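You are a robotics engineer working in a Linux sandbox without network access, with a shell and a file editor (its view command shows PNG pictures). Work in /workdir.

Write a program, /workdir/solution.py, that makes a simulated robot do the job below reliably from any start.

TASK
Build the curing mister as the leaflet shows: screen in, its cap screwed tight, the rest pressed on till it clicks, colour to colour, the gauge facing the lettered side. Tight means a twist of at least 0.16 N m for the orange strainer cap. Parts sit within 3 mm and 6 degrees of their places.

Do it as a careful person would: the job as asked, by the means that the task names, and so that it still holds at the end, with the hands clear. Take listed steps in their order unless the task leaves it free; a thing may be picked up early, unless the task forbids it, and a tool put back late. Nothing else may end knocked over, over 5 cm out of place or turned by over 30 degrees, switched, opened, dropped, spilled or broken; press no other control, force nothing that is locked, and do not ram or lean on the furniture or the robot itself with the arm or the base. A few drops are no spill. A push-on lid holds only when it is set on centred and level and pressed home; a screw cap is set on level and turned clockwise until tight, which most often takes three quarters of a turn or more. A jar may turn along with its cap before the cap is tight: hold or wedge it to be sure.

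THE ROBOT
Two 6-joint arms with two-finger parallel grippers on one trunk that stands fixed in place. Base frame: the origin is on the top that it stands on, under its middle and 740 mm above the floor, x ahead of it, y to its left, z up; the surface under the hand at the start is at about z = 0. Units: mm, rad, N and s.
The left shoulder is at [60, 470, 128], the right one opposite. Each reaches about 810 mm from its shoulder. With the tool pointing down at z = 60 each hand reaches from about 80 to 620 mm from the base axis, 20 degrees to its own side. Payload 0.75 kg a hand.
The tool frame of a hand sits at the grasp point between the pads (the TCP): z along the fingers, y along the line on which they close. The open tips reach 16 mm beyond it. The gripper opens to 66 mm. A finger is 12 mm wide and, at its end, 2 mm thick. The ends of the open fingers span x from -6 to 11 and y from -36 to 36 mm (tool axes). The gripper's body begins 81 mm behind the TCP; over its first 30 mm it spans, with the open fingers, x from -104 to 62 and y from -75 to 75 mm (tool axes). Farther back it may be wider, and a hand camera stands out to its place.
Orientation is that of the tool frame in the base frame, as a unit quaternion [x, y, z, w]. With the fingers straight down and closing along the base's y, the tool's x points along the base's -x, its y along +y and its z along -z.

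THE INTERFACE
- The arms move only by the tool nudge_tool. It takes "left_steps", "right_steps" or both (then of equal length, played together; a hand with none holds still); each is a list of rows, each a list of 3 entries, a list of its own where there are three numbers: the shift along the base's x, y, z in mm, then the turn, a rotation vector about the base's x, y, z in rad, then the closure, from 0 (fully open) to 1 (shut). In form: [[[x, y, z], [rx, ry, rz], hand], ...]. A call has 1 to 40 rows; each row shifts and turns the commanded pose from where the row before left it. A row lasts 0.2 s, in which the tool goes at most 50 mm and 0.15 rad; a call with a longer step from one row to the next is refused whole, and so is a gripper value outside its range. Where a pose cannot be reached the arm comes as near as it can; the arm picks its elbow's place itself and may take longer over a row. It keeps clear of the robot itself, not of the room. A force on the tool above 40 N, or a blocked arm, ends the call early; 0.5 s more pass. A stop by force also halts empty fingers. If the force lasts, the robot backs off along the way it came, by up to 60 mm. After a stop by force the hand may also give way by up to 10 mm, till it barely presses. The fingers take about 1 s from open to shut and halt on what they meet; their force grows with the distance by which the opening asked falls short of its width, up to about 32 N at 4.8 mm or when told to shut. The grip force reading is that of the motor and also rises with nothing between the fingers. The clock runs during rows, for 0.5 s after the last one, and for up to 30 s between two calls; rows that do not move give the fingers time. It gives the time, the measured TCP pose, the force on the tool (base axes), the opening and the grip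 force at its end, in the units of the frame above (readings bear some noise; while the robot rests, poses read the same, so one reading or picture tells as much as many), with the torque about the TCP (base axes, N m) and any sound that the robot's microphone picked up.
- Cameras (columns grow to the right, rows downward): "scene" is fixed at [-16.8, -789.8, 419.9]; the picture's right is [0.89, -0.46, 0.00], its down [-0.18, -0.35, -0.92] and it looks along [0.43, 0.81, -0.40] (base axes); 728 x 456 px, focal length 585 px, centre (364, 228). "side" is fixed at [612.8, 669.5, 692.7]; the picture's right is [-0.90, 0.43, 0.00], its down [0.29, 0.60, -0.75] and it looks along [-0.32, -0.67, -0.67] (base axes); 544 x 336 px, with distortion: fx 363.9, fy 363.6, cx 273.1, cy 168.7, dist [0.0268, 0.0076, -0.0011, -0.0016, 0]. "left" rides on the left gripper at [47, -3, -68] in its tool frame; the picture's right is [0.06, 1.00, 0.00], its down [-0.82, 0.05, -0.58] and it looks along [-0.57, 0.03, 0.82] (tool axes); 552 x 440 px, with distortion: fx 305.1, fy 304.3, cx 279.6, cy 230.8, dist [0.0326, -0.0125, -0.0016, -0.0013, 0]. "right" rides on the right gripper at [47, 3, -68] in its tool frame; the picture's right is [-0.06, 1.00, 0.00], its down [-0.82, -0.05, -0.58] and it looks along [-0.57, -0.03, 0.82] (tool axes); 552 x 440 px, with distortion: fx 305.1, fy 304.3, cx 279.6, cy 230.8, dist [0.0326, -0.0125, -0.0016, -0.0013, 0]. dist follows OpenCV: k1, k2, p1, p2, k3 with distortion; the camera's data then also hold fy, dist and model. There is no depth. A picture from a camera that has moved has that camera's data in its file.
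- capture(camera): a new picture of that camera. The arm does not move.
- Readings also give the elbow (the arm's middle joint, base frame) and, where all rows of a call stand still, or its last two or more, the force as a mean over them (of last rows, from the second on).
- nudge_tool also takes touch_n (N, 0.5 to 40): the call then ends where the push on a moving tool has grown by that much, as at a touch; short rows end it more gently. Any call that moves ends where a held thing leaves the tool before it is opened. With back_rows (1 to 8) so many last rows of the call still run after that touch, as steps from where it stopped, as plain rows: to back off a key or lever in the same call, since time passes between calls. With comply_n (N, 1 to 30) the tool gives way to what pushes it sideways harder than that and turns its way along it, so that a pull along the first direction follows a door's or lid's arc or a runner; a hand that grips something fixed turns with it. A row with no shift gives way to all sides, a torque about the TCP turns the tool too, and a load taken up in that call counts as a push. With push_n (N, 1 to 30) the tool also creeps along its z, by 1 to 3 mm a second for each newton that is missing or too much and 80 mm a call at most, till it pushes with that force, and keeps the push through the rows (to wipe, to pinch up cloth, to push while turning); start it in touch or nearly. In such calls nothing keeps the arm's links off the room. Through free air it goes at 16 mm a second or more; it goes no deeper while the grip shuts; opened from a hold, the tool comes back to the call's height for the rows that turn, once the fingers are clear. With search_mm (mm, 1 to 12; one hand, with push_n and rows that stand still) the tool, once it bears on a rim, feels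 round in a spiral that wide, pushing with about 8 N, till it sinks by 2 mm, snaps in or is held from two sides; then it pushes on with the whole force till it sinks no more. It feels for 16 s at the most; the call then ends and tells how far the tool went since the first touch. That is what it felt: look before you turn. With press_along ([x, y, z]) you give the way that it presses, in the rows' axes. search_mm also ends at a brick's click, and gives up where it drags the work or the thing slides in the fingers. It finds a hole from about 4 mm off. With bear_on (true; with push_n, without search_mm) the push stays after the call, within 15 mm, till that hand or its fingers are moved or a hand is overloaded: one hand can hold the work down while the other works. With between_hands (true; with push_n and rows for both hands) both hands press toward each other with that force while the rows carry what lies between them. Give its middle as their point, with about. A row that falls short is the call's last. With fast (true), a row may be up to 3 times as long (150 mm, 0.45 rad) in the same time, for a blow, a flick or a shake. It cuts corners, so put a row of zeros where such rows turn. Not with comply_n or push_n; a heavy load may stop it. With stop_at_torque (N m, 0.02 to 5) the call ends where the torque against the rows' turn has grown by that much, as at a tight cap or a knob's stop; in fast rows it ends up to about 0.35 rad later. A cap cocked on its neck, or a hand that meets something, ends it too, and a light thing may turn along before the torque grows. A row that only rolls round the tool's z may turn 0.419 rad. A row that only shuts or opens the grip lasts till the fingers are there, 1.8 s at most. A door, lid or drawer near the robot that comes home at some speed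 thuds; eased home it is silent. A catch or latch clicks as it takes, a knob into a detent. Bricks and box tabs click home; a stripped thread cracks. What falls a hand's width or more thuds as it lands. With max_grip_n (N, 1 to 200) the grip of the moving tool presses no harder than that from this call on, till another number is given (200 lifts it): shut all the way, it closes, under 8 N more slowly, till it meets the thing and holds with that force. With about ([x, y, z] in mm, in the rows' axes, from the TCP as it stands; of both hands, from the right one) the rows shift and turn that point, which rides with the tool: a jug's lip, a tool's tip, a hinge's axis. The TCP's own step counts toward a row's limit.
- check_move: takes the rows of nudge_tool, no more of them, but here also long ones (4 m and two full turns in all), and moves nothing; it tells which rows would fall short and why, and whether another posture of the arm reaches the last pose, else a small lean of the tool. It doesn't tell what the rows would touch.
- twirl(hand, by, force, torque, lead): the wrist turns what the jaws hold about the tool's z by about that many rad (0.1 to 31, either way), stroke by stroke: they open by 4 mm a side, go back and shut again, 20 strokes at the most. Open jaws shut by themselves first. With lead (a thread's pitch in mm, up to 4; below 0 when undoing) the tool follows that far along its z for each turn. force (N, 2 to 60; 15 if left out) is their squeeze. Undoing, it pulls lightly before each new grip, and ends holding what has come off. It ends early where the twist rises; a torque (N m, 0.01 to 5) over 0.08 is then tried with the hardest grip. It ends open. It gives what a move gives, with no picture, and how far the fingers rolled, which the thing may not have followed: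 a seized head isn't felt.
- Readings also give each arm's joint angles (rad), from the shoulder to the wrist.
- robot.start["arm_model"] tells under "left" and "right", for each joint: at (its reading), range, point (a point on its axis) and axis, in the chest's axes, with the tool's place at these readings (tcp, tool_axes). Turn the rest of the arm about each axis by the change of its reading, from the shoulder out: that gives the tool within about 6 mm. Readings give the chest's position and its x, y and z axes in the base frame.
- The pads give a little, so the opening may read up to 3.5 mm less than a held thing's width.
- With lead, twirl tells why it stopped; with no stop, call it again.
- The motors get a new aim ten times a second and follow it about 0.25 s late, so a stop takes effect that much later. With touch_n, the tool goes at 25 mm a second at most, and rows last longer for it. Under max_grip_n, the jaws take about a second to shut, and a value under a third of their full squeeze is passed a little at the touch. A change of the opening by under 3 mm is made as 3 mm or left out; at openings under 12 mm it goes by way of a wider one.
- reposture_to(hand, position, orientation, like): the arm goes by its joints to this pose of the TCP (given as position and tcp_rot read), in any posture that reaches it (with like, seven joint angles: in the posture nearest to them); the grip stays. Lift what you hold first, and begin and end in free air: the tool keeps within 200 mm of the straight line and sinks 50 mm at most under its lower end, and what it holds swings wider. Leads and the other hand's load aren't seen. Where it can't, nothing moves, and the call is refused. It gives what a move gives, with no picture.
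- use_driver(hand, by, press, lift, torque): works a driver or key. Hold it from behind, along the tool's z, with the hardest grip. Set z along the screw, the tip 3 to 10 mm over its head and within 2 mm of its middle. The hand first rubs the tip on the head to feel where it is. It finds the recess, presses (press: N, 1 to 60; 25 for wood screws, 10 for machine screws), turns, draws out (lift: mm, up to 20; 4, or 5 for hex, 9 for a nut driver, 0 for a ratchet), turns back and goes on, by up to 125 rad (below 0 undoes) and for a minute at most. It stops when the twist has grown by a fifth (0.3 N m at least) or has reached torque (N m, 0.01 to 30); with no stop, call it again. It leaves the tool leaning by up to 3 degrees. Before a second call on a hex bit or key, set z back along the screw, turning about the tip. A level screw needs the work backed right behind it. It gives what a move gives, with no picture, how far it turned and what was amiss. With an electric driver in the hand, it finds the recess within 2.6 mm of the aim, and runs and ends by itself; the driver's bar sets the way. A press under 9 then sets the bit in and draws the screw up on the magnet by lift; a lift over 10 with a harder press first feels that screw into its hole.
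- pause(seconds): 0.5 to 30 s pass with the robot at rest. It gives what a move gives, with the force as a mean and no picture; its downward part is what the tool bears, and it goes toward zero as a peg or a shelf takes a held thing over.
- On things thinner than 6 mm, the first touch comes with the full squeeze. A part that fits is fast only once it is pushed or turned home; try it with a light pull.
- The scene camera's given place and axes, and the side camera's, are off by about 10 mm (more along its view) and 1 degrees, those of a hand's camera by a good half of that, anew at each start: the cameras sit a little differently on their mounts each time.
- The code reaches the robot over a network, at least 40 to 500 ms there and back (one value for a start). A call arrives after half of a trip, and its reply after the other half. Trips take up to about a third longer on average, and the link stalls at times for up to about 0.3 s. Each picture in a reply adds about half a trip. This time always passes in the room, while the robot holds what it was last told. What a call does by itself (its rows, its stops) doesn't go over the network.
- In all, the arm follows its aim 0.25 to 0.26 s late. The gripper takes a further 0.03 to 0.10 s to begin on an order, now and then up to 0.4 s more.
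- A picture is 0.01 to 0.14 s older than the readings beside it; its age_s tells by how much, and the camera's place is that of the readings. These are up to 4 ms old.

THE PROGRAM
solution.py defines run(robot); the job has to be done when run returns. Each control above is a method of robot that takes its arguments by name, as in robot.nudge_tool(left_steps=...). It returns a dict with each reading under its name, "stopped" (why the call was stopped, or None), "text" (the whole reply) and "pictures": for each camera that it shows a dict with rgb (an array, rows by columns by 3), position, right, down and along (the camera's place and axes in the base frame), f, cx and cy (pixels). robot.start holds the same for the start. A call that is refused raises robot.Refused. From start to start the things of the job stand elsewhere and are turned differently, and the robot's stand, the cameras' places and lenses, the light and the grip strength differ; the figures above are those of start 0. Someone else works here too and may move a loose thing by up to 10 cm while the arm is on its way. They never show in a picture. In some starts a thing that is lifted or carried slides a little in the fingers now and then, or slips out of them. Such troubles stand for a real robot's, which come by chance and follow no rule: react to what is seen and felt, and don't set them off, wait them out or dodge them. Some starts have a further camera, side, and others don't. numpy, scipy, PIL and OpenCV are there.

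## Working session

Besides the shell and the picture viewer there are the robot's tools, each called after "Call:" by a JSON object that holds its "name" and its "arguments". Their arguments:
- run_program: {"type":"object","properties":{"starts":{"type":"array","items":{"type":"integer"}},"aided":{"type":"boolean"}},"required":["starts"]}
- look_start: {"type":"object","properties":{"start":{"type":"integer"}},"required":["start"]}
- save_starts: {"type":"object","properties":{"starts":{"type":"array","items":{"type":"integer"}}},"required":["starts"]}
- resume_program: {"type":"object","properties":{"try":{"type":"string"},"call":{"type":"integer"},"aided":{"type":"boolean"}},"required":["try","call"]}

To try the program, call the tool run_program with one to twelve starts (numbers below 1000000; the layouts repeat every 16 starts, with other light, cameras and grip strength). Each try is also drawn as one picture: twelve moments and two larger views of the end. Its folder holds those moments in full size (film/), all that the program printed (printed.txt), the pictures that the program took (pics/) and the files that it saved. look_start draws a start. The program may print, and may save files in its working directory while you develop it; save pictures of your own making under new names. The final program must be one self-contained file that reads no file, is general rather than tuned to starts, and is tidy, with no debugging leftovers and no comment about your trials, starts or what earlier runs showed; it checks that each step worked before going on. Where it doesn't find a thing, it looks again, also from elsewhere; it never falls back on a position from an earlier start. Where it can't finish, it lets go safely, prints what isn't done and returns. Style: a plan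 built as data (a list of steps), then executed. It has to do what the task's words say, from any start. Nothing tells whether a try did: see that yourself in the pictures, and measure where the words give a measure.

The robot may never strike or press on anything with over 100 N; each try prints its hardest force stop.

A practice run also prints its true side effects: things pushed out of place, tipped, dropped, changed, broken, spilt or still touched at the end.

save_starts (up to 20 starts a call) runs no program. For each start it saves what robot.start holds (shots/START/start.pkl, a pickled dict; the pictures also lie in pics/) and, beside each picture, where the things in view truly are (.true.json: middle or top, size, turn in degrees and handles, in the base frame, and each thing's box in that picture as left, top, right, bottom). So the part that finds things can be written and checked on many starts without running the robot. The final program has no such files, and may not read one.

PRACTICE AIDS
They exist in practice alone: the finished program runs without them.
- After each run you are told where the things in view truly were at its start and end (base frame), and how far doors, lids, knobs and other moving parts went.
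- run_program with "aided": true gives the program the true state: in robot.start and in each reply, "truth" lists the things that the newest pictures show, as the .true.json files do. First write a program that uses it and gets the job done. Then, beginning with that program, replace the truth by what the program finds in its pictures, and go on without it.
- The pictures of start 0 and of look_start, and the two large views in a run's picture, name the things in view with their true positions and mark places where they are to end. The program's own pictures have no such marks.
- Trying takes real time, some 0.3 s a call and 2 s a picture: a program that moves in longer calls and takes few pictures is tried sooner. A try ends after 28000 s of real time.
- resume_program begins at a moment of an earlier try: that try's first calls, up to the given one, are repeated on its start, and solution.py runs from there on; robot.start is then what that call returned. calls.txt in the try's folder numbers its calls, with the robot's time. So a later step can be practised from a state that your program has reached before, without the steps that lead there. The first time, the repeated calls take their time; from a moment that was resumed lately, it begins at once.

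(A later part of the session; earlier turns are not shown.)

View /workdir/view/m.png

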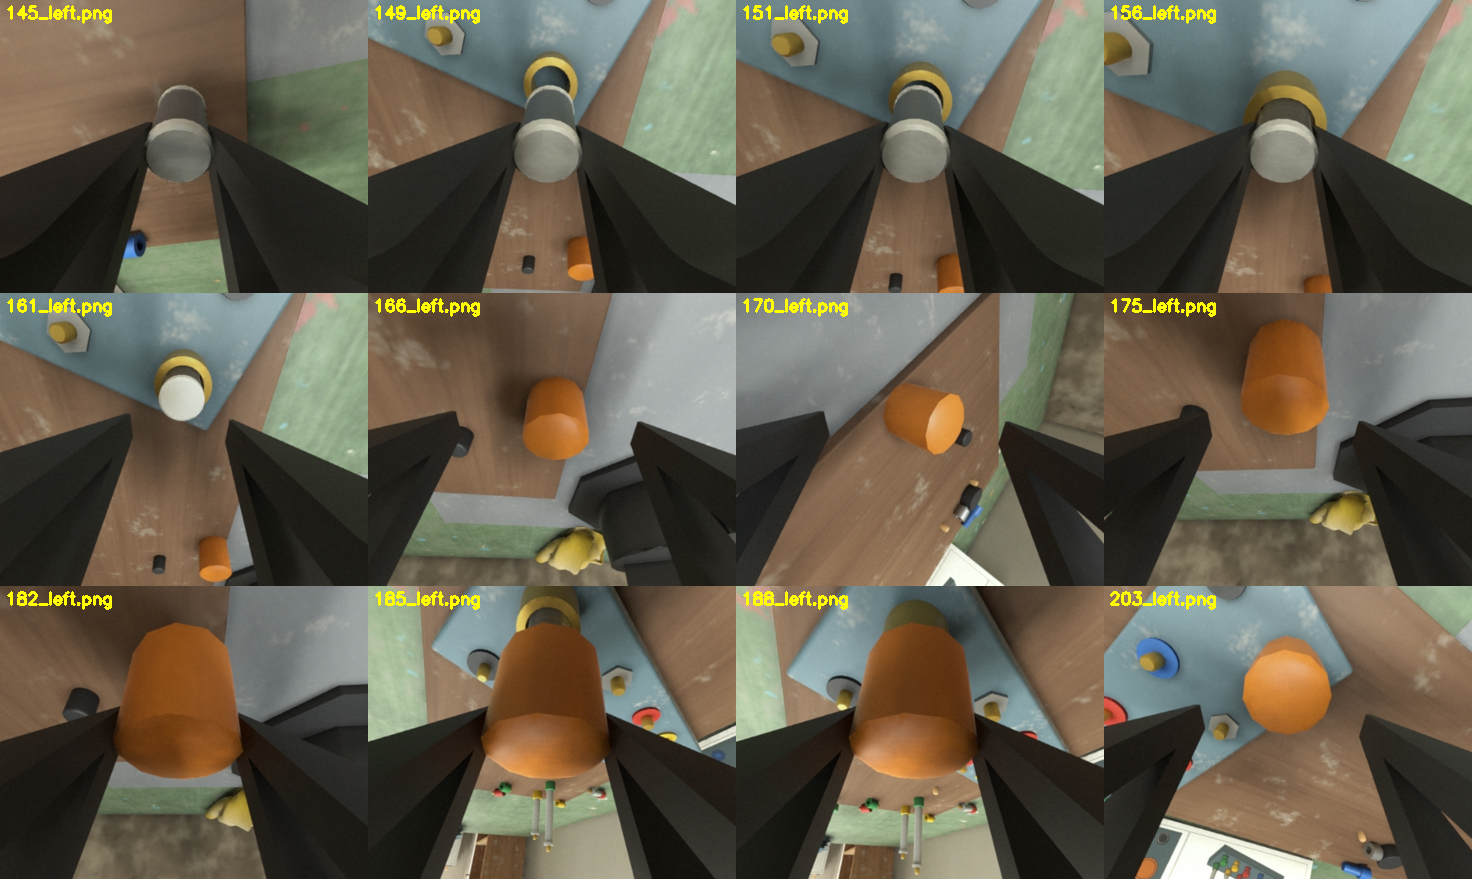

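```bash
cd /workdir; awk '{ $1="";$2="";$3=""; print }' runs/033_start121/calls.txt | sort | uniq -c; python3 - <<'E'
import glob
for d in sorted(glob.glob('/workdir/runs/033_start1*')):
    calls=[l.split() for l in open(d+'/calls.txt')]
    s=''.join({'nudge_tool':'n','capture':'C','reposture_to':'R'}.get(c[3],'?') for c in calls)
    import re
    print(d[-3:],re.sub(r'n{2,}',lambda m:str(len(m.group())),s[130:470]))
E
cat runs/033_start125/pics/203_left.json | head -c 900
```

```text
    172    capture
    726    nudge_tool
    119    reposture_to
114 RnC2C7R2C18R2C15RnC14RnC14R2C14R2C17R2C14R2C14R2C13R2CRnCR2C12R2CRnCR2C12R2CRnCRnRnCRnCR2C4CRnCnC9CR2CRnCR3C5CRnCnC9CR2CRnCR2C4CRnCnC8CR2CRnCR2Cn
115 CRnC2C9R2C18R2C20R2C20R2C19R2C21R2C21R2CRnCR2C15R2CRnCR2C13R2CRnCRnRnCRnCR2C4CRnCnC11CR2CRnCR2C4CR2CnC11CR2CRnCR2C5CRnC6CR2C4CRnCnC4C5C4
116 C4CR2CR2CR2C5CRnCnC8RnR2C19R2C22R2C22R2C22R2C22R2C22R2CRnCR2C10R2CR2CR3C12R2CRnCRnCRnCR3C5CRnCnC9CR2CRnCR3C5CRnCnC9C12CR2CRnCR2C4CR
117 nC4R10CRnRnCRnCRnR2C6CRnC6CR2C4CRnC2C5RnR3C18R2C19R2C20RnC19R2C22R2C22R2C9R2CRnCR2C7R2CRnCR2C8R2CRnCRnCRnCR3C5CRnCnC10CR2CRnCR3C5CRnCnC11C
118 R2C2C8R2C17R2C14R2C18R2C14R2C18R2C16R2C16R2C15R2C17R2CRnCR2C12R2CRnCR2C11R2CRnCRnRnCRnCR2C5CRnCnC13CR2CRnCR3C6CR2CnC8CR2CRnCR2C4CR2Cn
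119 R2C2C7R2C20R2C20R2C22R2C19R2C19R2C18R2CRnCR3C9R2CRnCR2C8R2CRnCRnRnCRnCR3C6CRnCnC8CR2CRnCR2C5CRnCnC14C20CR2CRnCRnCRnC2RnCRnCR2C6CR2CnC7
120 3C6R2C20R2C22R2C18R2C18R2C22R2C22R2C9R2CRnCR2C9R2CRnCR2C8R2CRnCRnRnCRnCR3C4CRnCnC8C13CR2CRnCR2C6CRnCnC12CR2CRnCR2C8C2R2CRnCRnCRnCR2C4
121 6CR2C4CRnC2C8RnR2C18RnC19R2C22R2C22R2C18R2C20R2CRnCR3C14R2CRnCR2C9R2CRnCRnCRnCR3C5CR2CnC8C5C9C7C13CR2CRnCR3C4CR2CnC14CR2CR
122 C2C11R2C21R2C18RnC18RnC19R2C20R2C21R2C9R2CRnCR2C14R2CRnCR2C8R2CRnCRnRnCRnCR3C7CRnCnC9CR2CRnCR2C5CRnCnC10CR2CRnCR2C6CR2CnC14CR2CRnCR2C3
123 RnC2C10RnR2C15R2C15R2C18RnC15R2C17R2C19R2C19R2C16R2C9R2CRnCR2C10R2CRnCR2C8R2CRnCRnCRnCR2C7CRnCnC9CR2CRnCR2C8CRnCnC8CR2CRnCR2C5CRnCnC8
124 CRnC2C12R2C18RnC22RnC20R2C19R2C22R2C18R2C17R2CRnCR3C7R2CRnCR2C11R2CRnCRnRnCRnCR2C4CRnCnC11CR2CRnCR2C4CR2CnC9CR2CRnCR2C5CR2C6CR2R2C6CRnC
125 nCR2CR2CR2C5CRnC2C9R2C19R2C21RnC22R2C18R2C22R2C19R2CR2CR3C9R2CRnCR2C8R2CRnCRnR2CR2CR3C5CRnCnC15CR2CR2CR2C4CRnCnC7C12CR2CRnCR3C5CRnCnC5
{"position": [223.0, 48.2, 198.9], "right": [-0.4979, 0.8671, -0.0188], "down": [0.7073, 0.4186, 0.5697], "along": [0.5018, 0.2703, -0.8217], "f": 305.1, "cx": 279.6, "cy": 230.8, "fy": 304.3, "dist": [0.0326, -0.0125, -0.0016, -0.0013, 0], "model": "radial", "age_s": 0.041}
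```

```bash
cd /workdir; cat > tools/shut.py <<'E'
import cv2,numpy as np,glob,sys
ims=[]
for d in sorted(glob.glob('/workdir/runs/%s_start*'%sys.argv[1])):
    fs=sorted(glob.glob(d+'/pics/*_left.png')+glob.glob(d+'/pics/*_right.png'),key=lambda s:int(s.split('/')[-1].split('_')[0]))
    for f in fs:
        im=cv2.imread(f); g=cv2.blur(im.max(2),(3,3))
        # narrowest non-dark gap between the fingers just behind the tips
        dark=(g[215:262,235:325]<62).mean()
        if dark>0.6:
            s=cv2.resize(im,(276,220)); cv2.putText(s,d[-3:]+' '+f.split('/')[-1][:-4]+' %.2f'%dark,(5,16),0,0.5,(0,255,255),2); ims.append((dark,s)); 
print(len(ims))
ims=[s for _,s in sorted(ims,key=lambda t:-t[0])][:30]
while len(ims)%6: ims.append(np.zeros((220,276,3),np.uint8))
if ims: cv2.imwrite('/workdir/view/m.png',np.vstack([np.hstack(ims[i:i+6]) for i in range(0,len(ims),6)]))
E
python3 tools/shut.py 033
```

```text
89
```

View /workdir/view/m.png

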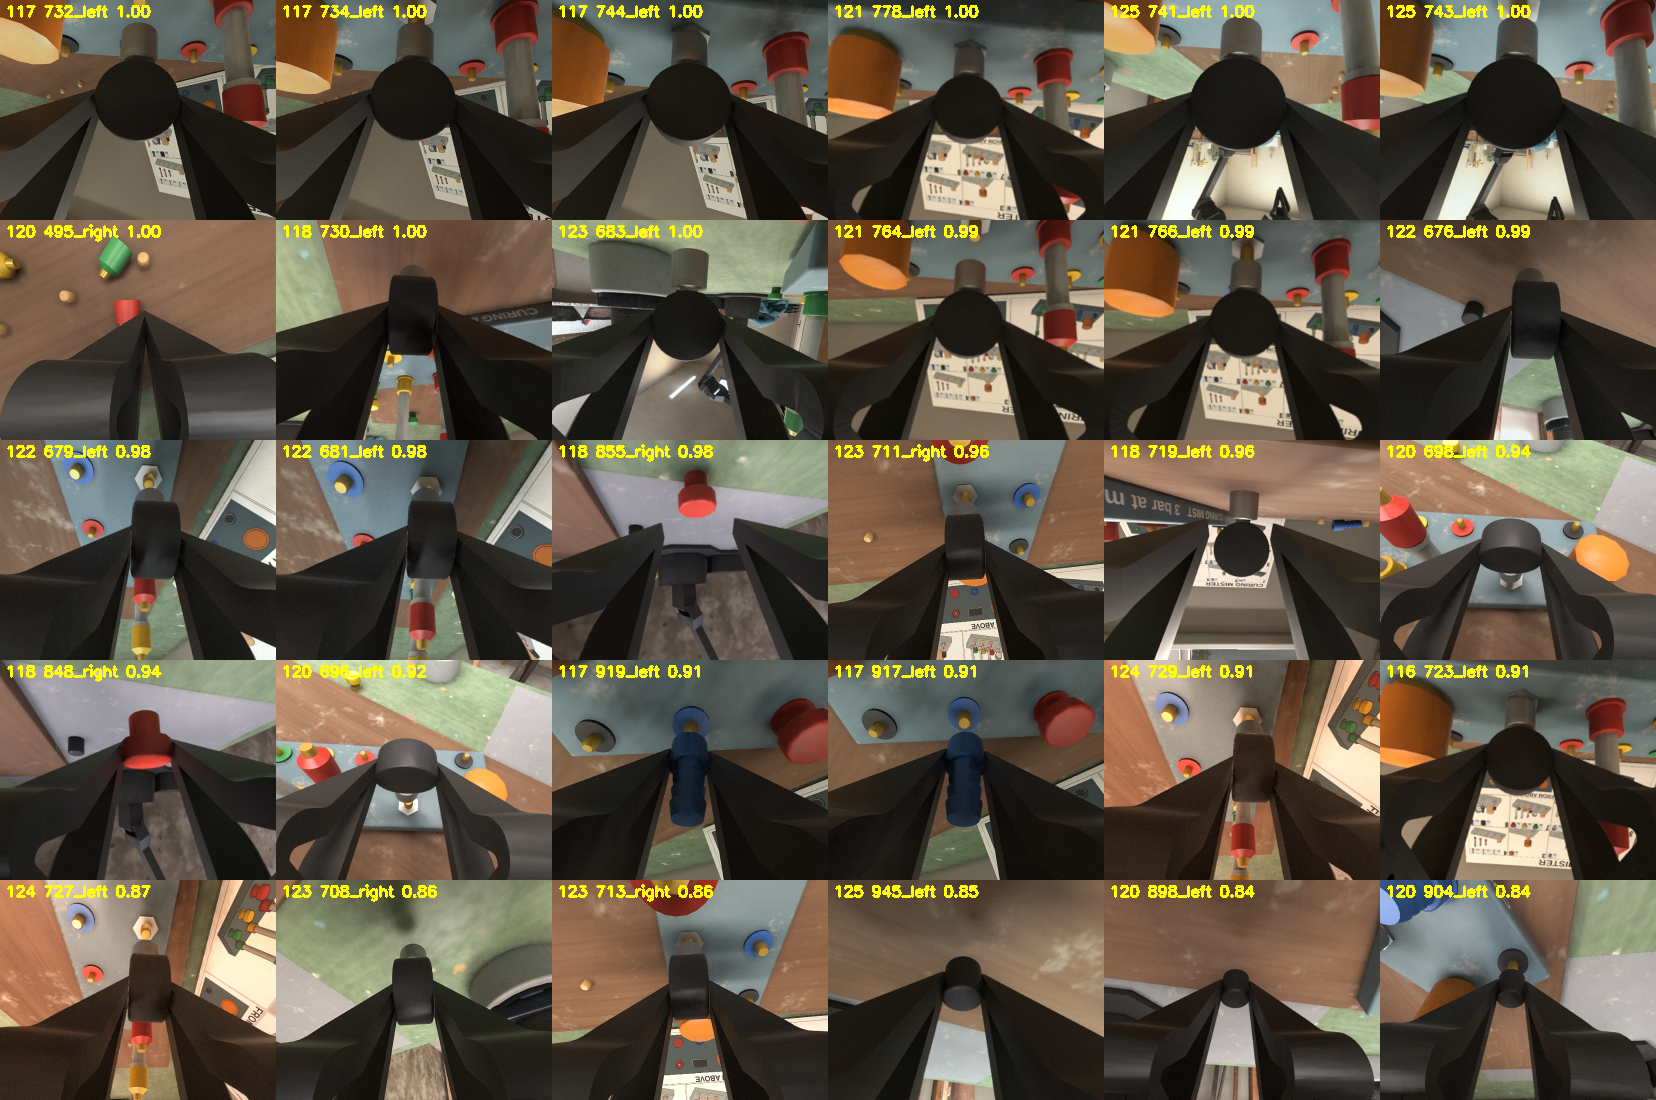

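```bash
cd /workdir; cat > tools/shut.py <<'E'
import cv2,numpy as np,glob,sys
ref=cv2.imread('/workdir/runs/033_start120/pics/495_right.png')
def edges(im):
    g=np.log(cv2.GaussianBlur(im.astype(np.float32).mean(2),(0,0),3)+10); return np.dstack([cv2.Sobel(g,cv2.CV_32F,1,0),cv2.Sobel(g,cv2.CV_32F,0,1)])
T=edges(ref)[205:420,150:420]
out=[]
for d in sorted(glob.glob('/workdir/runs/%s_start*'%sys.argv[1])):
    for f in glob.glob(d+'/pics/*_left.png')+glob.glob(d+'/pics/*_right.png'):
        im=cv2.imread(f)
        if f.endswith('left.png'): im=im[:,::-1].copy()
        out.append((cv2.matchTemplate(edges(im)[165:440,110:460],T,cv2.TM_CCOEFF_NORMED).max(),d[-3:],f))
out.sort(reverse=True); ims=[]
for s,k,f in out[:12]:
    im=cv2.resize(cv2.imread(f),(276,220)); cv2.putText(im,k+' '+f.split('/')[-1][:-4]+' %.2f'%s,(5,16),0,0.5,(0,255,255),2); ims.append(im)
for a in sys.argv[2:]:
    k,lo,hi=a.split(':')
    fs=sorted(glob.glob('/workdir/runs/%s_start%s/pics/*t.png'%(sys.argv[1],k)),key=lambda s:int(s.split('/')[-1].split('_')[0]))
    for f in fs:
        if int(lo)<=int(f.split('/')[-1].split('_')[0])<=int(hi):
            im=cv2.resize(cv2.imread(f),(276,220)); cv2.putText(im,k+' '+f.split('/')[-1][:-4],(5,16),0,0.5,(255,255,255),2); ims.append(im)
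while len(ims)%6: ims.append(np.zeros((220,276,3),np.uint8))
cv2.imwrite('/workdir/view/m.png',np.vstack([np.hstack(ims[i:i+6]) for i in range(0,len(ims),6)]))
E
python3 tools/shut.py 033 120:475:530
```

```text
(no output)
```

View /workdir/view/m.png

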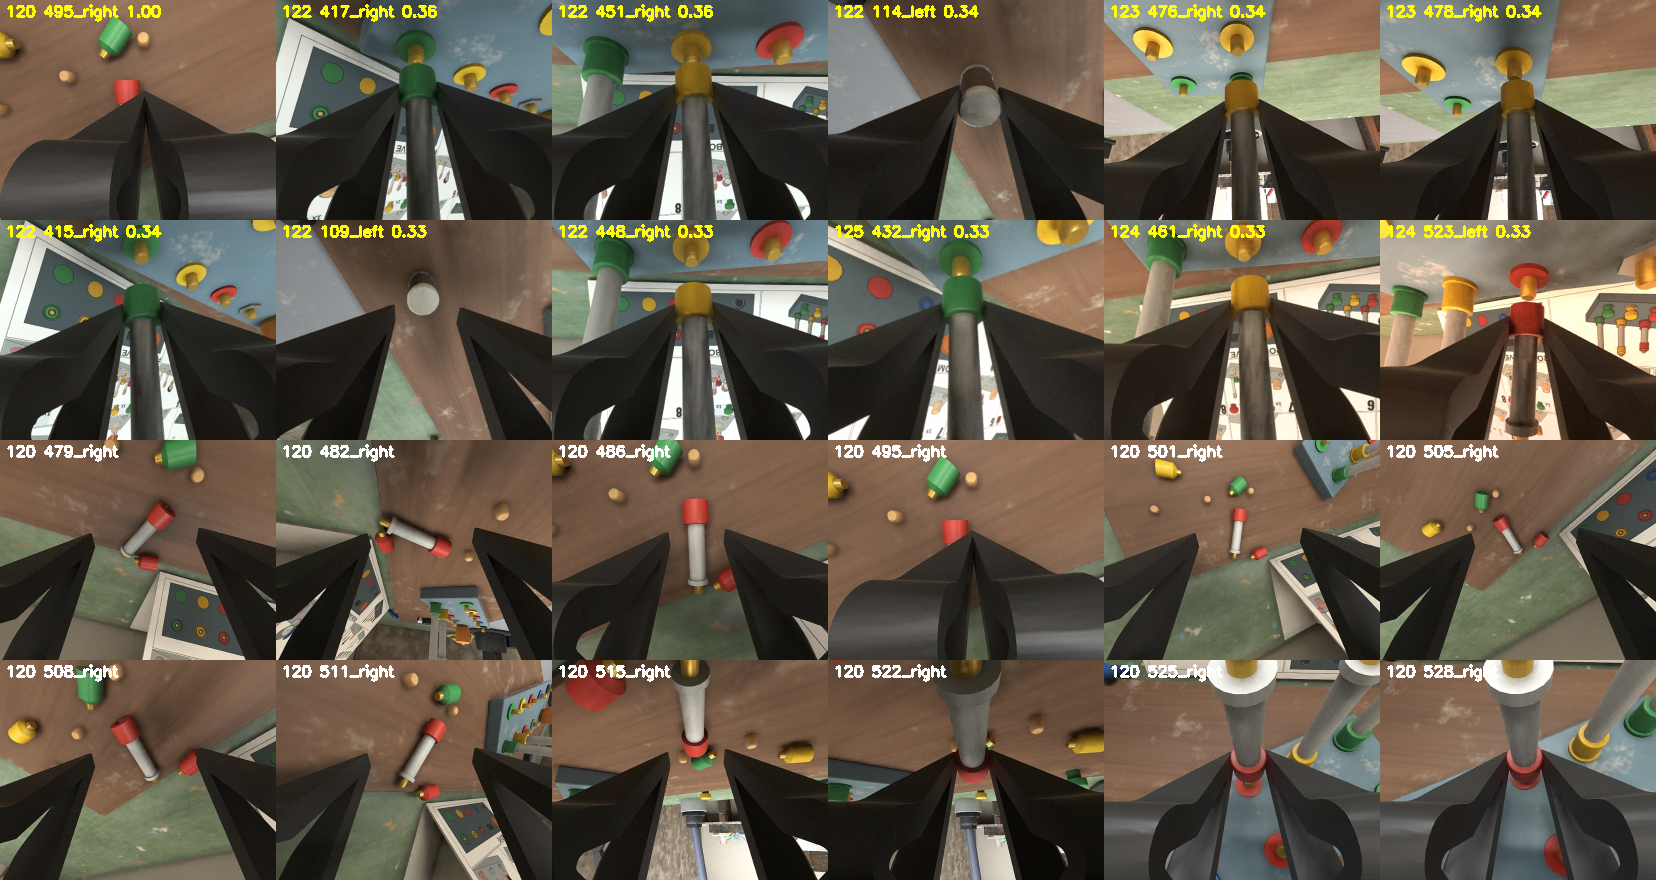

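```bash
cd /workdir; md5sum solution.py
```

```text
f3c87eb192c0674310c10fb20c15ba66  solution.py
```

Call:
{"name": "run_program", "arguments": {"starts": [126,127,128,129,130,131,132,133,134,135,136,137], "aided": false}}

```text
start 126: the program ran to its end; ended at 1678 s after 926 calls; force stops 0; side effects: none; picture: runs/034_start126/film.png
truly, at the start (base frame, mm): mister block middle [350.0, 85.0, 36.0], turned 98.0 degrees; strainer screen middle [194.0, 252.0, 33.0], turned -115.0 degrees; red riser middle [368.0, -330.0, 22.0], turned -87.0 degrees; red nozzle middle [428.0, -352.0, 22.0], turned 173.0 degrees; red tap knob middle [311.0, -260.0, 26.0], turned 37.0 degrees; yellow riser middle [413.0, -315.0, 64.0], turned -90.0 degrees; yellow nozzle middle [487.0, -320.0, 22.0], turned -174.0 degrees; yellow tap knob middle [226.0, -142.0, 26.0], turned -112.0 degrees; green riser middle [413.0, -245.0, 76.0], turned -90.0 degrees; green nozzle middle [480.0, -201.0, 22.0], turned 173.0 degrees; green tap knob middle [273.0, -333.0, 26.0], turned 126.0 degrees; pressure gauge middle [452.0, 371.0, 22.0], turned -135.0 degrees; blue hose tail middle [385.0, 360.0, 22.0], turned -86.0 degrees; black drain cap middle [224.0, 378.0, 22.0], turned 172.0 degrees; orange strainer cap middle [263.0, 328.0, 33.0], turned -15.0 degrees; mister ware board middle [353.0, 50.0, 12.0], turned -90.0 degrees
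truly, at the end (base frame, mm): mister block middle [335.0, 66.0, 36.0], turned 97.0 degrees; strainer screen middle [326.0, -52.0, 58.0], turned 37.0 degrees; red riser middle [303.0, 77.0, 79.0], turned -84.0 degrees; red nozzle middle [303.0, 77.0, 123.0], turned -114.0 degrees; red tap knob middle [364.0, 84.0, 54.0], turned -36.0 degrees; yellow riser middle [297.0, 129.0, 92.0], turned -2.0 degrees; yellow nozzle middle [296.0, 129.0, 148.0], turned -89.0 degrees; yellow tap knob middle [357.0, 137.0, 54.0], turned 114.0 degrees; green riser middle [290.0, 182.0, 104.0], turned -173.0 degrees; green nozzle middle [290.0, 182.0, 172.0], turned -86.0 degrees; green tap knob middle [350.0, 190.0, 54.0], turned -3.0 degrees; pressure gauge middle [311.0, 17.0, 70.0], turned 97.0 degrees; blue hose tail middle [372.0, 20.0, 63.0], turned -2.0 degrees; black drain cap middle [385.0, -47.0, 50.0], turned -116.0 degrees; orange strainer cap middle [325.0, -51.0, 66.0], turned 175.0 degrees; yellow cloth middle [119.0, 672.0, 21.0], its own corners [[70.0, 698.0, 1.0], [133.0, 585.0, 3.0], [111.0, 724.0, 53.0], [172.0, 772.0, 1.0]], 18% lying open

start 127: the program ran to its end; ended at 1623 s after 936 calls; force stops 0; side effects: none; picture: runs/034_start127/film.png
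truly, at the start (base frame, mm): mister block middle [324.0, -35.0, 36.0], turned 178.0 degrees; strainer screen middle [196.0, 203.0, 33.0], turned -164.0 degrees; red riser middle [465.0, -345.0, 20.0], turned -164.0 degrees; red nozzle middle [488.0, -270.0, 21.0], turned 144.0 degrees; red tap knob middle [223.0, -307.0, 26.0], turned -99.0 degrees; yellow riser middle [410.0, -304.0, 64.0], turned -90.0 degrees; yellow nozzle middle [349.0, -282.0, 21.0], turned -135.0 degrees; yellow tap knob middle [122.0, -202.0, 14.0], turned -168.0 degrees; green riser middle [410.0, -234.0, 76.0], turned -90.0 degrees; green nozzle middle [347.0, -341.0, 21.0], turned -160.0 degrees; green tap knob middle [271.0, -417.0, 14.0], turned -134.0 degrees; pressure gauge middle [514.0, 402.0, 22.0], turned -59.0 degrees; blue hose tail middle [419.0, 318.0, 22.0], turned -112.0 degrees; black drain cap middle [212.0, 332.0, 22.0], turned 148.0 degrees; orange strainer cap middle [262.0, 451.0, 33.0], turned 146.0 degrees; mister ware board middle [352.0, 61.0, 12.0], turned -90.0 degrees
truly, at the end (base frame, mm): mister block middle [322.0, -33.0, 36.0], turned 178.0 degrees; strainer screen middle [436.0, -62.0, 58.0], turned 80.0 degrees; red riser middle [306.0, -63.0, 79.0], turned -7.0 degrees; red nozzle middle [306.0, -63.0, 122.0], turned -42.0 degrees; red tap knob middle [308.0, -2.0, 54.0], turned 19.0 degrees; yellow riser middle [253.0, -61.0, 92.0], turned -39.0 degrees; yellow nozzle middle [253.0, -61.0, 147.0], turned -88.0 degrees; yellow tap knob middle [255.0, 0.0, 54.0], turned 25.0 degrees; green riser middle [200.0, -59.0, 104.0], turned 141.0 degrees; green nozzle middle [200.0, -59.0, 172.0], turned -134.0 degrees; green tap knob middle [202.0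, 2.0, 54.0], turned 114.0 degrees; pressure gauge middle [366.0, -65.0, 70.0], turned 178.0 degrees; blue hose tail middle [373.0, -4.0, 63.0], turned 73.0 degrees; black drain cap middle [441.0, -1.0, 50.0], turned -77.0 degrees; orange strainer cap middle [436.0, -61.0, 66.0], turned -16.0 degrees; teal t-shirt middle [126.0, -716.0, 46.0], its own corners (two of the hem, then the upper outer ends) [[225.0, -759.0, 2.0], [193.0, -740.0, 2.0], [223.0, -676.0, 31.0], [222.0, -690.0, 4.0]], the middle of its top edge [68.0, -695.0, 79.0], 12% lying open

start 128: the program ran to its end; ended at 1551 s after 917 calls; force stops 0; side effects: none; picture: runs/034_start128/film.png
truly, at the start (base frame, mm): mister block middle [371.0, 174.0, 36.0], turned -179.0 degrees; strainer screen middle [162.0, 213.0, 21.0], turned 159.0 degrees; red riser middle [355.0, -176.0, 22.0], turned -179.0 degrees; red nozzle middle [480.0, -338.0, 22.0], turned 60.0 degrees; red tap knob middle [195.0, -386.0, 14.0], turned 1.0 degrees; yellow riser middle [413.0, -315.0, 64.0], turned -90.0 degrees; yellow nozzle middle [326.0, -397.0, 10.0], turned -112.0 degrees; yellow tap knob middle [292.0, -187.0, 26.0], turned 21.0 degrees; green riser middle [413.0, -245.0, 76.0], turned -90.0 degrees; green nozzle middle [454.0, -282.0, 22.0], turned -172.0 degrees; green tap knob middle [269.0, -347.0, 26.0], turned -13.0 degrees; pressure gauge middle [386.0, 285.0, 22.0], turned -53.0 degrees; blue hose tail middle [509.0, 308.0, 22.0], turned 107.0 degrees; black drain cap middle [161.0, 304.0, 10.0], turned 162.0 degrees; orange strainer cap middle [259.0, 392.0, 33.0], turned 71.0 degrees; mister ware board middle [353.0, 50.0, 12.0], turned -90.0 degrees
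truly, at the end (base frame, mm): mister block middle [361.0, 171.0, 36.0], turned -176.0 degrees; strainer screen middle [478.0, 155.0, 58.0], turned -30.0 degrees; red riser middle [348.0, 140.0, 79.0], turned -83.0 degrees; red nozzle middle [348.0, 140.0, 122.0], turned -80.0 degrees; red tap knob middle [343.0, 201.0, 54.0], turned -51.0 degrees; yellow riser middle [295.0, 136.0, 92.0], turned 120.0 degrees; yellow nozzle middle [295.0, 135.0, 148.0], turned -34.0 degrees; yellow tap knob middle [291.0, 197.0, 54.0], turned -56.0 degrees; green riser middle [242.0, 132.0, 104.0], turned 85.0 degrees; green nozzle middle [242.0, 132.0, 172.0], turned 131.0 degrees; green tap knob middle [238.0, 193.0, 54.0], turned 85.0 degrees; pressure gauge middle [408.0, 144.0, 70.0], turned -176.0 degrees; blue hose tail middle [408.0, 206.0, 63.0], turned 21.0 degrees; black drain cap middle [476.0, 216.0, 50.0], turned 57.0 degrees; orange strainer cap middle [477.0, 156.0, 66.0], turned -90.0 degrees; yellow cloth middle [119.0, 672.0, 21.0], its own corners [[70.0, 698.0, 1.0], [133.0, 585.0, 3.0], [111.0, 724.0, 53.0], [172.0, 772.0, 1.0]], 18% lying open

start 129: the program ran to its end; ended at 1495 s after 842 calls; force stops 0; side effects: none; picture: runs/034_start129/film.png
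truly, at the start (base frame, mm): mister block middle [356.0, 97.0, 36.0], turned -70.0 degrees; strainer screen middle [337.0, 467.0, 33.0], turned 178.0 degrees; red riser middle [493.0, -343.0, 22.0], turned 110.0 degrees; red nozzle middle [455.0, -349.0, 22.0], turned -59.0 degrees; red tap knob middle [285.0, -330.0, 26.0], turned -173.0 degrees; yellow riser middle [413.0, -315.0, 64.0], turned -90.0 degrees; yellow nozzle middle [498.0, -244.0, 22.0], turned -124.0 degrees; yellow tap knob middle [159.0, -207.0, 14.0], turned -153.0 degrees; green riser middle [413.0, -245.0, 76.0], turned -90.0 degrees; green nozzle middle [450.0, -190.0, 22.0], turned -145.0 degrees; green tap knob middle [311.0, -388.0, 14.0], turned -170.0 degrees; pressure gauge middle [483.0, 290.0, 22.0], turned -30.0 degrees; blue hose tail middle [497.0, 350.0, 22.0], turned 132.0 degrees; black drain cap middle [237.0, 326.0, 22.0], turned 109.0 degrees; orange strainer cap middle [137.0, 337.0, 21.0], turned -86.0 degrees; mister ware board middle [353.0, 50.0, 12.0], turned -90.0 degrees
truly, at the end (base frame, mm): mister block middle [341.0, 86.0, 36.0], turned -74.0 degrees; strainer screen middle [333.0, 203.0, 58.0], turned 71.0 degrees; red riser middle [374.0, 80.0, 79.0], turned 179.0 degrees; red nozzle middle [374.0, 80.0, 122.0], turned -145.0 degrees; red tap knob middle [315.0, 63.0, 54.0], turned -49.0 degrees; yellow riser middle [388.0, 29.0, 92.0], turned 128.0 degrees; yellow nozzle middle [388.0, 28.0, 148.0], turned -175.0 degrees; yellow tap knob middle [330.0, 12.0, 54.0], turned 0.0 degrees; green riser middle [403.0, -22.0, 104.0], turned 145.0 degrees; green nozzle middle [403.0, -22.0, 172.0], turned -130.0 degrees; green tap knob middle [344.0, -39.0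, 54.0], turned 14.0 degrees; pressure gauge middle [358.0, 137.0, 70.0], turned -74.0 degrees; blue hose tail middle [298.0, 126.0, 63.0], turned -150.0 degrees; black drain cap middle [275.0, 190.0, 50.0], turned -115.0 degrees; orange strainer cap middle [333.0, 203.0, 66.0], turned -99.0 degrees; yellow cloth middle [119.0, 672.0, 21.0], its own corners [[70.0, 698.0, 1.0], [133.0, 585.0, 3.0], [111.0, 724.0, 53.0], [172.0, 772.0, 1.0]], 18% lying open

start 130: the program ran to its end; ended at 1705 s after 969 calls; force stops 0; side effects: none; picture: runs/034_start130/film.png
truly, at the start (base frame, mm): mister block middle [371.0, 68.0, 36.0], turned -179.0 degrees; strainer screen middle [326.0, 397.0, 33.0], turned -166.0 degrees; red riser middle [472.0, -230.0, 22.0], turned 123.0 degrees; red nozzle middle [495.0, -305.0, 22.0], turned -1.0 degrees; red tap knob middle [252.0, -413.0, 14.0], turned -100.0 degrees; yellow riser middle [413.0, -315.0, 64.0], turned -90.0 degrees; yellow nozzle middle [395.0, -181.0, 22.0], turned -87.0 degrees; yellow tap knob middle [174.0, -223.0, 14.0], turned -34.0 degrees; green riser middle [413.0, -245.0, 76.0], turned -90.0 degrees; green nozzle middle [378.0, -365.0, 22.0], turned -104.0 degrees; green tap knob middle [275.0, -282.0, 26.0], turned 25.0 degrees; pressure gauge middle [436.0, 377.0, 22.0], turned 60.0 degrees; blue hose tail middle [499.0, 372.0, 22.0], turned -72.0 degrees; black drain cap middle [267.0, 312.0, 22.0], turned -117.0 degrees; orange strainer cap middle [192.0, 323.0, 33.0], turned 110.0 degrees; mister ware board middle [353.0, 50.0, 12.0], turned -90.0 degrees
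truly, at the end (base frame, mm): mister block middle [368.0, 65.0, 36.0], turned -176.0 degrees; strainer screen middle [485.0, 49.0, 58.0], turned 34.0 degrees; red riser middle [355.0, 34.0, 79.0], turned -66.0 degrees; red nozzle middle [355.0, 34.0, 122.0], turned -62.0 degrees; red tap knob middle [351.0, 95.0, 54.0], turned 55.0 degrees; yellow riser middle [302.0, 30.0, 92.0], turned -163.0 degrees; yellow nozzle middle [302.0, 31.0, 148.0], turned 114.0 degrees; yellow tap knob middle [298.0, 91.0, 54.0], turned -93.0 degrees; green riser middle [249.0, 26.0, 104.0], turned 158.0 degrees; green nozzle middle [249.0, 27.0, 172.0], turned -98.0 degrees; green tap knob middle [245.0, 87.0, 54.0], turned -136.0 degrees; pressure gauge middle [415.0, 38.0, 70.0], turned 180.0 degrees; blue hose tail middle [415.0, 99.0, 63.0], turned -11.0 degrees; black drain cap middle [483.0, 109.0, 50.0], turned 18.0 degrees; orange strainer cap middle [484.0, 49.0, 66.0], turned -21.0 degrees; yellow cloth middle [119.0, 672.0, 21.0], its own corners [[70.0, 698.0, 1.0], [133.0, 585.0, 3.0], [111.0, 724.0, 53.0], [172.0, 772.0, 1.0]], 18% lying open

start 131: the program ran to its end; ended at 1716 s after 942 calls; force stops 0; side effects: none; picture: runs/034_start131/film.png
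truly, at the start (base frame, mm): mister block middle [323.0, 78.0, 36.0], turned -172.0 degrees; strainer screen middle [314.0, 375.0, 33.0], turned 136.0 degrees; red riser middle [338.0, -380.0, 16.0], turned -59.0 degrees; red nozzle middle [485.0, -301.0, 21.0], turned 94.0 degrees; red tap knob middle [213.0, -281.0, 26.0], turned -30.0 degrees; yellow riser middle [413.0, -315.0, 64.0], turned -90.0 degrees; yellow nozzle middle [500.0, -185.0, 22.0], turned 116.0 degrees; yellow tap knob middle [99.0, -68.0, 14.0], turned -130.0 degrees; green riser middle [413.0, -245.0, 76.0], turned -90.0 degrees; green nozzle middle [457.0, -233.0, 22.0], turned 118.0 degrees; green tap knob middle [309.0, -310.0, 26.0], turned -32.0 degrees; pressure gauge middle [401.0, 400.0, 22.0], turned -120.0 degrees; blue hose tail middle [406.0, 349.0, 22.0], turned -130.0 degrees; black drain cap middle [171.0, 288.0, 10.0], turned 96.0 degrees; orange strainer cap middle [194.0, 341.0, 33.0], turned -133.0 degrees; mister ware board middle [353.0, 50.0, 12.0], turned -90.0 degrees
truly, at the end (base frame, mm): mister block middle [315.0, 75.0, 36.0], turned -168.0 degrees; strainer screen middle [433.0, 75.0, 58.0], turned -18.0 degrees; red riser middle [306.0, 42.0, 79.0], turned -105.0 degrees; red nozzle middle [307.0, 42.0, 123.0], turned -70.0 degrees; red tap knob middle [294.0, 102.0, 54.0], turned 39.0 degrees; yellow riser middle [255.0, 31.0, 92.0], turned 123.0 degrees; yellow nozzle middle [255.0, 31.0, 147.0], turned -20.0 degrees; yellow tap knob middle [242.0, 91.0, 54.0], turned 40.0 degrees; green riser middle [203.0, 21.0, 104.0], turned 63.0 degrees; green nozzle middle [203.0, 21.0, 172.0], turned -2.0 degrees; green tap knob middle [190.0, 80.0, 54.0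], turned 83.0 degrees; pressure gauge middle [365.0, 54.0, 70.0], turned -167.0 degrees; blue hose tail middle [358.0, 115.0, 63.0], turned -23.0 degrees; black drain cap middle [423.0, 134.0, 50.0], turned -122.0 degrees; orange strainer cap middle [433.0, 74.0, 66.0], turned -8.0 degrees; yellow cloth middle [119.0, 672.0, 21.0], its own corners [[70.0, 698.0, 1.0], [133.0, 585.0, 3.0], [111.0, 724.0, 53.0], [172.0, 772.0, 1.0]], 18% lying open

start 132: the program ran to its end; ended at 1876 s after 871 calls; force stops 0; side effects: none; picture: runs/034_start132/film.png
truly, at the start (base frame, mm): mister block middle [376.0, 28.0, 36.0], turned 89.0 degrees; strainer screen middle [156.0, 221.0, 11.0], turned -88.0 degrees; red riser middle [380.0, -358.0, 22.0], turned -84.0 degrees; red nozzle middle [552.0, -239.0, 10.0], turned 71.0 degrees; red tap knob middle [249.0, -260.0, 26.0], turned -150.0 degrees; yellow riser middle [413.0, -315.0, 64.0], turned -90.0 degrees; yellow nozzle middle [469.0, -447.0, 10.0], turned -95.0 degrees; yellow tap knob middle [244.0, -118.0, 26.0], turned -162.0 degrees; green riser middle [413.0, -245.0, 76.0], turned -90.0 degrees; green nozzle middle [360.0, -210.0, 21.0], turned -115.0 degrees; green tap knob middle [314.0, -291.0, 26.0], turned -58.0 degrees; pressure gauge middle [443.0, 363.0, 22.0], turned 124.0 degrees; blue hose tail middle [363.0, 320.0, 22.0], turned -138.0 degrees; black drain cap middle [233.0, 263.0, 22.0], turned -2.0 degrees; orange strainer cap middle [245.0, 421.0, 33.0], turned 82.0 degrees; mister ware board middle [353.0, 50.0, 12.0], turned -90.0 degrees
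truly, at the end (base frame, mm): mister block middle [374.0, 30.0, 36.0], turned 90.0 degrees; strainer screen middle [350.0, -84.0, 58.0], turned 77.0 degrees; red riser middle [344.0, 45.0, 79.0], turned -126.0 degrees; red nozzle middle [344.0, 45.0, 122.0], turned 122.0 degrees; red tap knob middle [405.0, 46.0, 54.0], turned 32.0 degrees; yellow riser middle [344.0, 98.0, 92.0], turned 173.0 degrees; yellow nozzle middle [344.0, 98.0, 147.0], turned 68.0 degrees; yellow tap knob middle [405.0, 99.0, 54.0], turned 136.0 degrees; green riser middle [344.0, 151.0, 104.0], turned 172.0 degrees; green nozzle middle [344.0, 151.0, 172.0], turned -102.0 degrees; green tap knob middle [405.0, 152.0, 54.0], turned 9.0 degrees; pressure gauge middle [344.0, -15.0, 70.0], turned 92.0 degrees; blue hose tail middle [405.0, -19.0, 63.0], turned -41.0 degrees; black drain cap middle [410.0, -87.0, 50.0], turned -164.0 degrees; orange strainer cap middle [350.0, -85.0, 66.0], turned -86.0 degrees; yellow cloth middle [119.0, 672.0, 21.0], its own corners [[70.0, 698.0, 1.0], [133.0, 585.0, 3.0], [111.0, 724.0, 53.0], [172.0, 772.0, 1.0]], 18% lying open

start 133: the program ran to its end; ended at 1817 s after 990 calls; force stops 1, the hardest at 40 N; side effects: none; picture: runs/034_start133/film.png
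truly, at the start (base frame, mm): mister block middle [375.0, 56.0, 36.0], turned 50.0 degrees; strainer screen middle [371.0, 439.0, 33.0], turned 159.0 degrees; red riser middle [469.0, -291.0, 22.0], turned -141.0 degrees; red nozzle middle [461.0, -232.0, 22.0], turned 4.0 degrees; red tap knob middle [203.0, -302.0, 26.0], turned -82.0 degrees; yellow riser middle [413.0, -325.0, 64.0], turned -90.0 degrees; yellow nozzle middle [378.0, -218.0, 22.0], turned -115.0 degrees; yellow tap knob middle [282.0, -131.0, 26.0], turned 119.0 degrees; green riser middle [413.0, -255.0, 76.0], turned -90.0 degrees; green nozzle middle [389.0, -375.0, 22.0], turned -147.0 degrees; green tap knob middle [284.0, -296.0, 26.0], turned 52.0 degrees; pressure gauge middle [472.0, 301.0, 22.0], turned 156.0 degrees; blue hose tail middle [380.0, 288.0, 22.0], turned -111.0 degrees; black drain cap middle [242.0, 421.0, 22.0], turned -103.0 degrees; orange strainer cap middle [156.0, 282.0, 21.0], turned -86.0 degrees; mister ware board middle [355.0, 40.0, 12.0], turned -90.0 degrees
truly, at the end (base frame, mm): mister block middle [362.0, 42.0, 36.0], turned 49.0 degrees; strainer screen middle [268.0, -29.0, 58.0], turned -10.0 degrees; red riser middle [349.0, 73.0, 79.0], turned -56.0 degrees; red nozzle middle [349.0, 73.0, 122.0], turned 175.0 degrees; red tap knob middle [395.0, 33.0, 54.0], turned 170.0 degrees; yellow riser middle [384.0, 113.0, 92.0], turned 46.0 degrees; yellow nozzle middle [384.0, 113.0, 147.0], turned -125.0 degrees; yellow tap knob middle [430.0, 73.0, 54.0], turned -152.0 degrees; green riser middle [419.0, 153.0, 104.0], turned 39.0 degrees; green nozzle middle [419.0, 153.0, 172.0], turned 159.0 degrees; green tap knob middle [465.0, 113.0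, 54.0], turned -1.0 degrees; pressure gauge middle [310.0, 28.0, 70.0], turned 52.0 degrees; blue hose tail middle [352.0, -16.0, 63.0], turned 132.0 degrees; black drain cap middle [311.0, -70.0, 50.0], turned -15.0 degrees; orange strainer cap middle [268.0, -29.0, 66.0], turned -1.0 degrees; yellow cloth middle [119.0, 672.0, 21.0], its own corners [[70.0, 698.0, 1.0], [133.0, 585.0, 3.0], [111.0, 724.0, 53.0], [172.0, 772.0, 1.0]], 18% lying open

start 134: the program ran to its end; ended at 1550 s after 918 calls; force stops 0; side effects: none; picture: runs/034_start134/film.png
truly, at the start (base frame, mm): mister block middle [323.0, 22.0, 36.0], turned -163.0 degrees; strainer screen middle [200.0, 199.0, 33.0], turned -23.0 degrees; red riser middle [531.0, -179.0, 16.0], turned 120.0 degrees; red nozzle middle [375.0, -215.0, 21.0], turned 156.0 degrees; red tap knob middle [169.0, -265.0, 14.0], turned 86.0 degrees; yellow riser middle [413.0, -315.0, 64.0], turned -90.0 degrees; yellow nozzle middle [427.0, -354.0, 21.0], turned -169.0 degrees; yellow tap knob middle [206.0, -150.0, 26.0], turned -4.0 degrees; green riser middle [413.0, -245.0, 76.0], turned -90.0 degrees; green nozzle middle [313.0, -118.0, 21.0], turned 155.0 degrees; green tap knob middle [302.0, -252.0, 26.0], turned -26.0 degrees; pressure gauge middle [447.0, 274.0, 22.0], turned -176.0 degrees; blue hose tail middle [436.0, 347.0, 22.0], turned 31.0 degrees; black drain cap middle [162.0, 284.0, 10.0], turned 119.0 degrees; orange strainer cap middle [309.0, 427.0, 33.0], turned -111.0 degrees; mister ware board middle [353.0, 50.0, 12.0], turned -90.0 degrees
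truly, at the end (base frame, mm): mister block middle [320.0, 26.0, 36.0], turned -160.0 degrees; strainer screen middle [437.0, 42.0, 58.0], turned -146.0 degrees; red riser middle [316.0, -7.0, 79.0], turned 157.0 degrees; red nozzle middle [316.0, -7.0, 122.0], turned -45.0 degrees; red tap knob middle [296.0, 50.0, 54.0], turned 3.0 degrees; yellow riser middle [266.0, -25.0, 92.0], turned 113.0 degrees; yellow nozzle middle [266.0, -25.0, 147.0], turned -16.0 degrees; yellow tap knob middle [246.0, 32.0, 54.0], turned 149.0 degrees; green riser middle [217.0, -43.0, 104.0], turned 166.0 degrees; green nozzle middle [217.0, -43.0, 172.0], turned 110.0 degrees; green tap knob middle [196.0, 14.0, 54.0], turned -86.0 degrees; pressure gauge middle [373.0, 13.0, 70.0], turned -161.0 degrees; blue hose tail middle [357.0, 72.0, 63.0], turned 69.0 degrees; black drain cap middle [419.0, 100.0, 50.0], turned -91.0 degrees; orange strainer cap middle [437.0, 42.0, 66.0], turned -6.0 degrees; yellow cloth middle [119.0, 672.0, 21.0], its own corners [[70.0, 698.0, 1.0], [133.0, 585.0, 3.0], [111.0, 724.0, 53.0], [172.0, 772.0, 1.0]], 18% lying open

start 135: the program ran to its end; ended at 1855 s after 911 calls; force stops 0; side effects: none; picture: runs/034_start135/film.png
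truly, at the start (base frame, mm): mister block middle [342.0, 100.0, 36.0], turned -16.0 degrees; strainer screen middle [245.0, 224.0, 33.0], turned 36.0 degrees; red riser middle [346.0, -317.0, 22.0], turned 149.0 degrees; red nozzle middle [333.0, -229.0, 22.0], turned 146.0 degrees; red tap knob middle [216.0, -244.0, 26.0], turned 158.0 degrees; yellow riser middle [416.0, -313.0, 64.0], turned -90.0 degrees; yellow nozzle middle [495.0, -191.0, 22.0], turned 169.0 degrees; yellow tap knob middle [252.0, -81.0, 26.0], turned 10.0 degrees; green riser middle [415.0, -243.0, 76.0], turned -90.0 degrees; green nozzle middle [488.0, -313.0, 22.0], turned -138.0 degrees; green tap knob middle [292.0, -365.0, 26.0], turned -107.0 degrees; pressure gauge middle [500.0, 296.0, 22.0], turned -109.0 degrees; blue hose tail middle [514.0, 375.0, 22.0], turned -105.0 degrees; black drain cap middle [282.0, 308.0, 22.0], turned -40.0 degrees; orange strainer cap middle [289.0, 418.0, 33.0], turned 76.0 degrees; mister ware board middle [355.0, 52.0, 12.0], turned -90.0 degrees
truly, at the end (base frame, mm): mister block middle [338.0, 92.0, 36.0], turned -19.0 degrees; strainer screen middle [237.0, 152.0, 58.0], turned 17.0 degrees; red riser middle [362.0, 115.0, 79.0], turned -150.0 degrees; red nozzle middle [362.0, 115.0, 122.0], turned -152.0 degrees; red tap knob middle [342.0, 58.0, 54.0], turned -84.0 degrees; yellow riser middle [412.0, 98.0, 92.0], turned 76.0 degrees; yellow nozzle middle [412.0, 98.0, 148.0], turned 118.0 degrees; yellow tap knob middle [392.0, 40.0, 54.0], turned 103.0 degrees; green riser middle [462.0, 81.0, 104.0], turned -23.0 degrees; green nozzle middle [462.0, 81.0, 172.0], turned -125.0 degrees; green tap knob middle [442.0, 23.0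, 54.0], turned 49.0 degrees; pressure gauge middle [305.0, 135.0, 70.0], turned -20.0 degrees; blue hose tail middle [280.0, 79.0, 63.0], turned -127.0 degrees; black drain cap middle [214.0, 96.0, 50.0], turned -66.0 degrees; orange strainer cap middle [237.0, 152.0, 66.0], turned -111.0 degrees; yellow cloth middle [119.0, 672.0, 21.0], its own corners [[70.0, 698.0, 1.0], [133.0, 585.0, 3.0], [111.0, 724.0, 53.0], [172.0, 772.0, 1.0]], 18% lying open

start 136: the program ran to its end; ended at 1641 s after 923 calls; force stops 0; side effects: none; picture: runs/034_start136/film.png
truly, at the start (base frame, mm): mister block middle [335.0, 80.0, 36.0], turned -58.0 degrees; strainer screen middle [356.0, 438.0, 33.0], turned -2.0 degrees; red riser middle [480.0, -201.0, 22.0], turned -101.0 degrees; red nozzle middle [515.0, -186.0, 21.0], turned -171.0 degrees; red tap knob middle [269.0, -361.0, 26.0], turned 120.0 degrees; yellow riser middle [413.0, -315.0, 64.0], turned -90.0 degrees; yellow nozzle middle [370.0, -282.0, 22.0], turned 162.0 degrees; yellow tap knob middle [166.0, -111.0, 14.0], turned -166.0 degrees; green riser middle [413.0, -245.0, 76.0], turned -90.0 degrees; green nozzle middle [405.0, -198.0, 21.0], turned -150.0 degrees; green tap knob middle [248.0, -294.0, 26.0], turned 127.0 degrees; pressure gauge middle [397.0, 311.0, 22.0], turned -97.0 degrees; blue hose tail middle [524.0, 301.0, 18.0], turned -32.0 degrees; black drain cap middle [237.0, 316.0, 22.0], turned -6.0 degrees; orange strainer cap middle [216.0, 372.0, 33.0], turned -148.0 degrees; mister ware board middle [353.0, 50.0, 12.0], turned -90.0 degrees
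truly, at the end (base frame, mm): mister block middle [333.0, 74.0, 36.0], turned -62.0 degrees; strainer screen middle [300.0, 186.0, 58.0], turned -65.0 degrees; red riser middle [367.0, 75.0, 79.0], turned -165.0 degrees; red nozzle middle [367.0, 75.0, 122.0], turned -137.0 degrees; red tap knob middle [313.0, 46.0, 54.0], turned -137.0 degrees; yellow riser middle [392.0, 28.0, 92.0], turned 133.0 degrees; yellow nozzle middle [392.0, 28.0, 147.0], turned -156.0 degrees; yellow tap knob middle [338.0, -1.0, 54.0], turned -7.0 degrees; green riser middle [416.0, -19.0, 104.0], turned 134.0 degrees; green nozzle middle [416.0, -19.0, 173.0], turned 167.0 degrees; green tap knob middle [363.0, -48.0, 54.0], turned -54.0 degrees; pressure gauge middle [339.0, 128.0, 70.0], turned -62.0 degrees; blue hose tail middle [282.0, 103.0, 63.0], turned -77.0 degrees; black drain cap middle [246.0, 161.0, 50.0], turned -106.0 degrees; orange strainer cap middle [300.0, 187.0, 66.0], turned 42.0 degrees; yellow cloth middle [119.0, 672.0, 21.0], its own corners [[70.0, 698.0, 1.0], [133.0, 585.0, 3.0], [111.0, 724.0, 53.0], [172.0, 772.0, 1.0]], 18% lying open

start 137: the program ran to its end; ended at 1824 s after 993 calls; force stops 1, the hardest at 40 N; side effects: none; picture: runs/034_start137/film.png
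truly, at the start (base frame, mm): mister block middle [401.0, 55.0, 36.0], turned 79.0 degrees; strainer screen middle [268.0, 204.0, 33.0], turned -103.0 degrees; red riser middle [398.0, -355.0, 20.0], turned -36.0 degrees; red nozzle middle [472.0, -360.0, 22.0], turned 18.0 degrees; red tap knob middle [163.0, -250.0, 14.0], turned -101.0 degrees; yellow riser middle [413.0, -315.0, 64.0], turned -90.0 degrees; yellow nozzle middle [428.0, -413.0, 9.0], turned 41.0 degrees; yellow tap knob middle [166.0, -178.0, 14.0], turned 103.0 degrees; green riser middle [413.0, -245.0, 76.0], turned -90.0 degrees; green nozzle middle [338.0, -196.0, 22.0], turned 147.0 degrees; green tap knob middle [291.0, -250.0, 26.0], turned -36.0 degrees; pressure gauge middle [483.0, 292.0, 22.0], turned 161.0 degrees; blue hose tail middle [414.0, 397.0, 22.0], turned 3.0 degrees; black drain cap middle [289.0, 312.0, 22.0], turned 8.0 degrees; orange strainer cap middle [142.0, 283.0, 21.0], turned -96.0 degrees; mister ware board middle [353.0, 50.0, 12.0], turned -90.0 degrees
truly, at the end (base frame, mm): mister block middle [385.0, 41.0, 36.0], turned 78.0 degrees; strainer screen middle [338.0, -66.0, 58.0], turned 107.0 degrees; red riser middle [358.0, 62.0, 79.0], turned -140.0 degrees; red nozzle middle [358.0, 62.0, 122.0], turned -117.0 degrees; red tap knob middle [418.0, 50.0, 54.0], turned 164.0 degrees; yellow riser middle [369.0, 114.0, 92.0], turned 114.0 degrees; yellow nozzle middle [369.0, 114.0, 148.0], turned 56.0 degrees; yellow tap knob middle [429.0, 101.0, 54.0], turned 34.0 degrees; green riser middle [380.0, 166.0, 104.0], turned -178.0 degrees; green nozzle middle [380.0, 166.0, 173.0], turned -150.0 degrees; green tap knob middle [440.0, 153.0, 54.0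], turned 173.0 degrees; pressure gauge middle [346.0, 3.0, 70.0], turned 79.0 degrees; blue hose tail middle [405.0, -14.0, 63.0], turned -117.0 degrees; black drain cap middle [396.0, -82.0, 50.0], turned 160.0 degrees; orange strainer cap middle [337.0, -66.0, 66.0], turned 23.0 degrees; yellow cloth middle [119.0, 672.0, 21.0], its own corners [[70.0, 698.0, 1.0], [133.0, 585.0, 3.0], [111.0, 724.0, 53.0], [172.0, 772.0, 1.0]], 18% lying open
```

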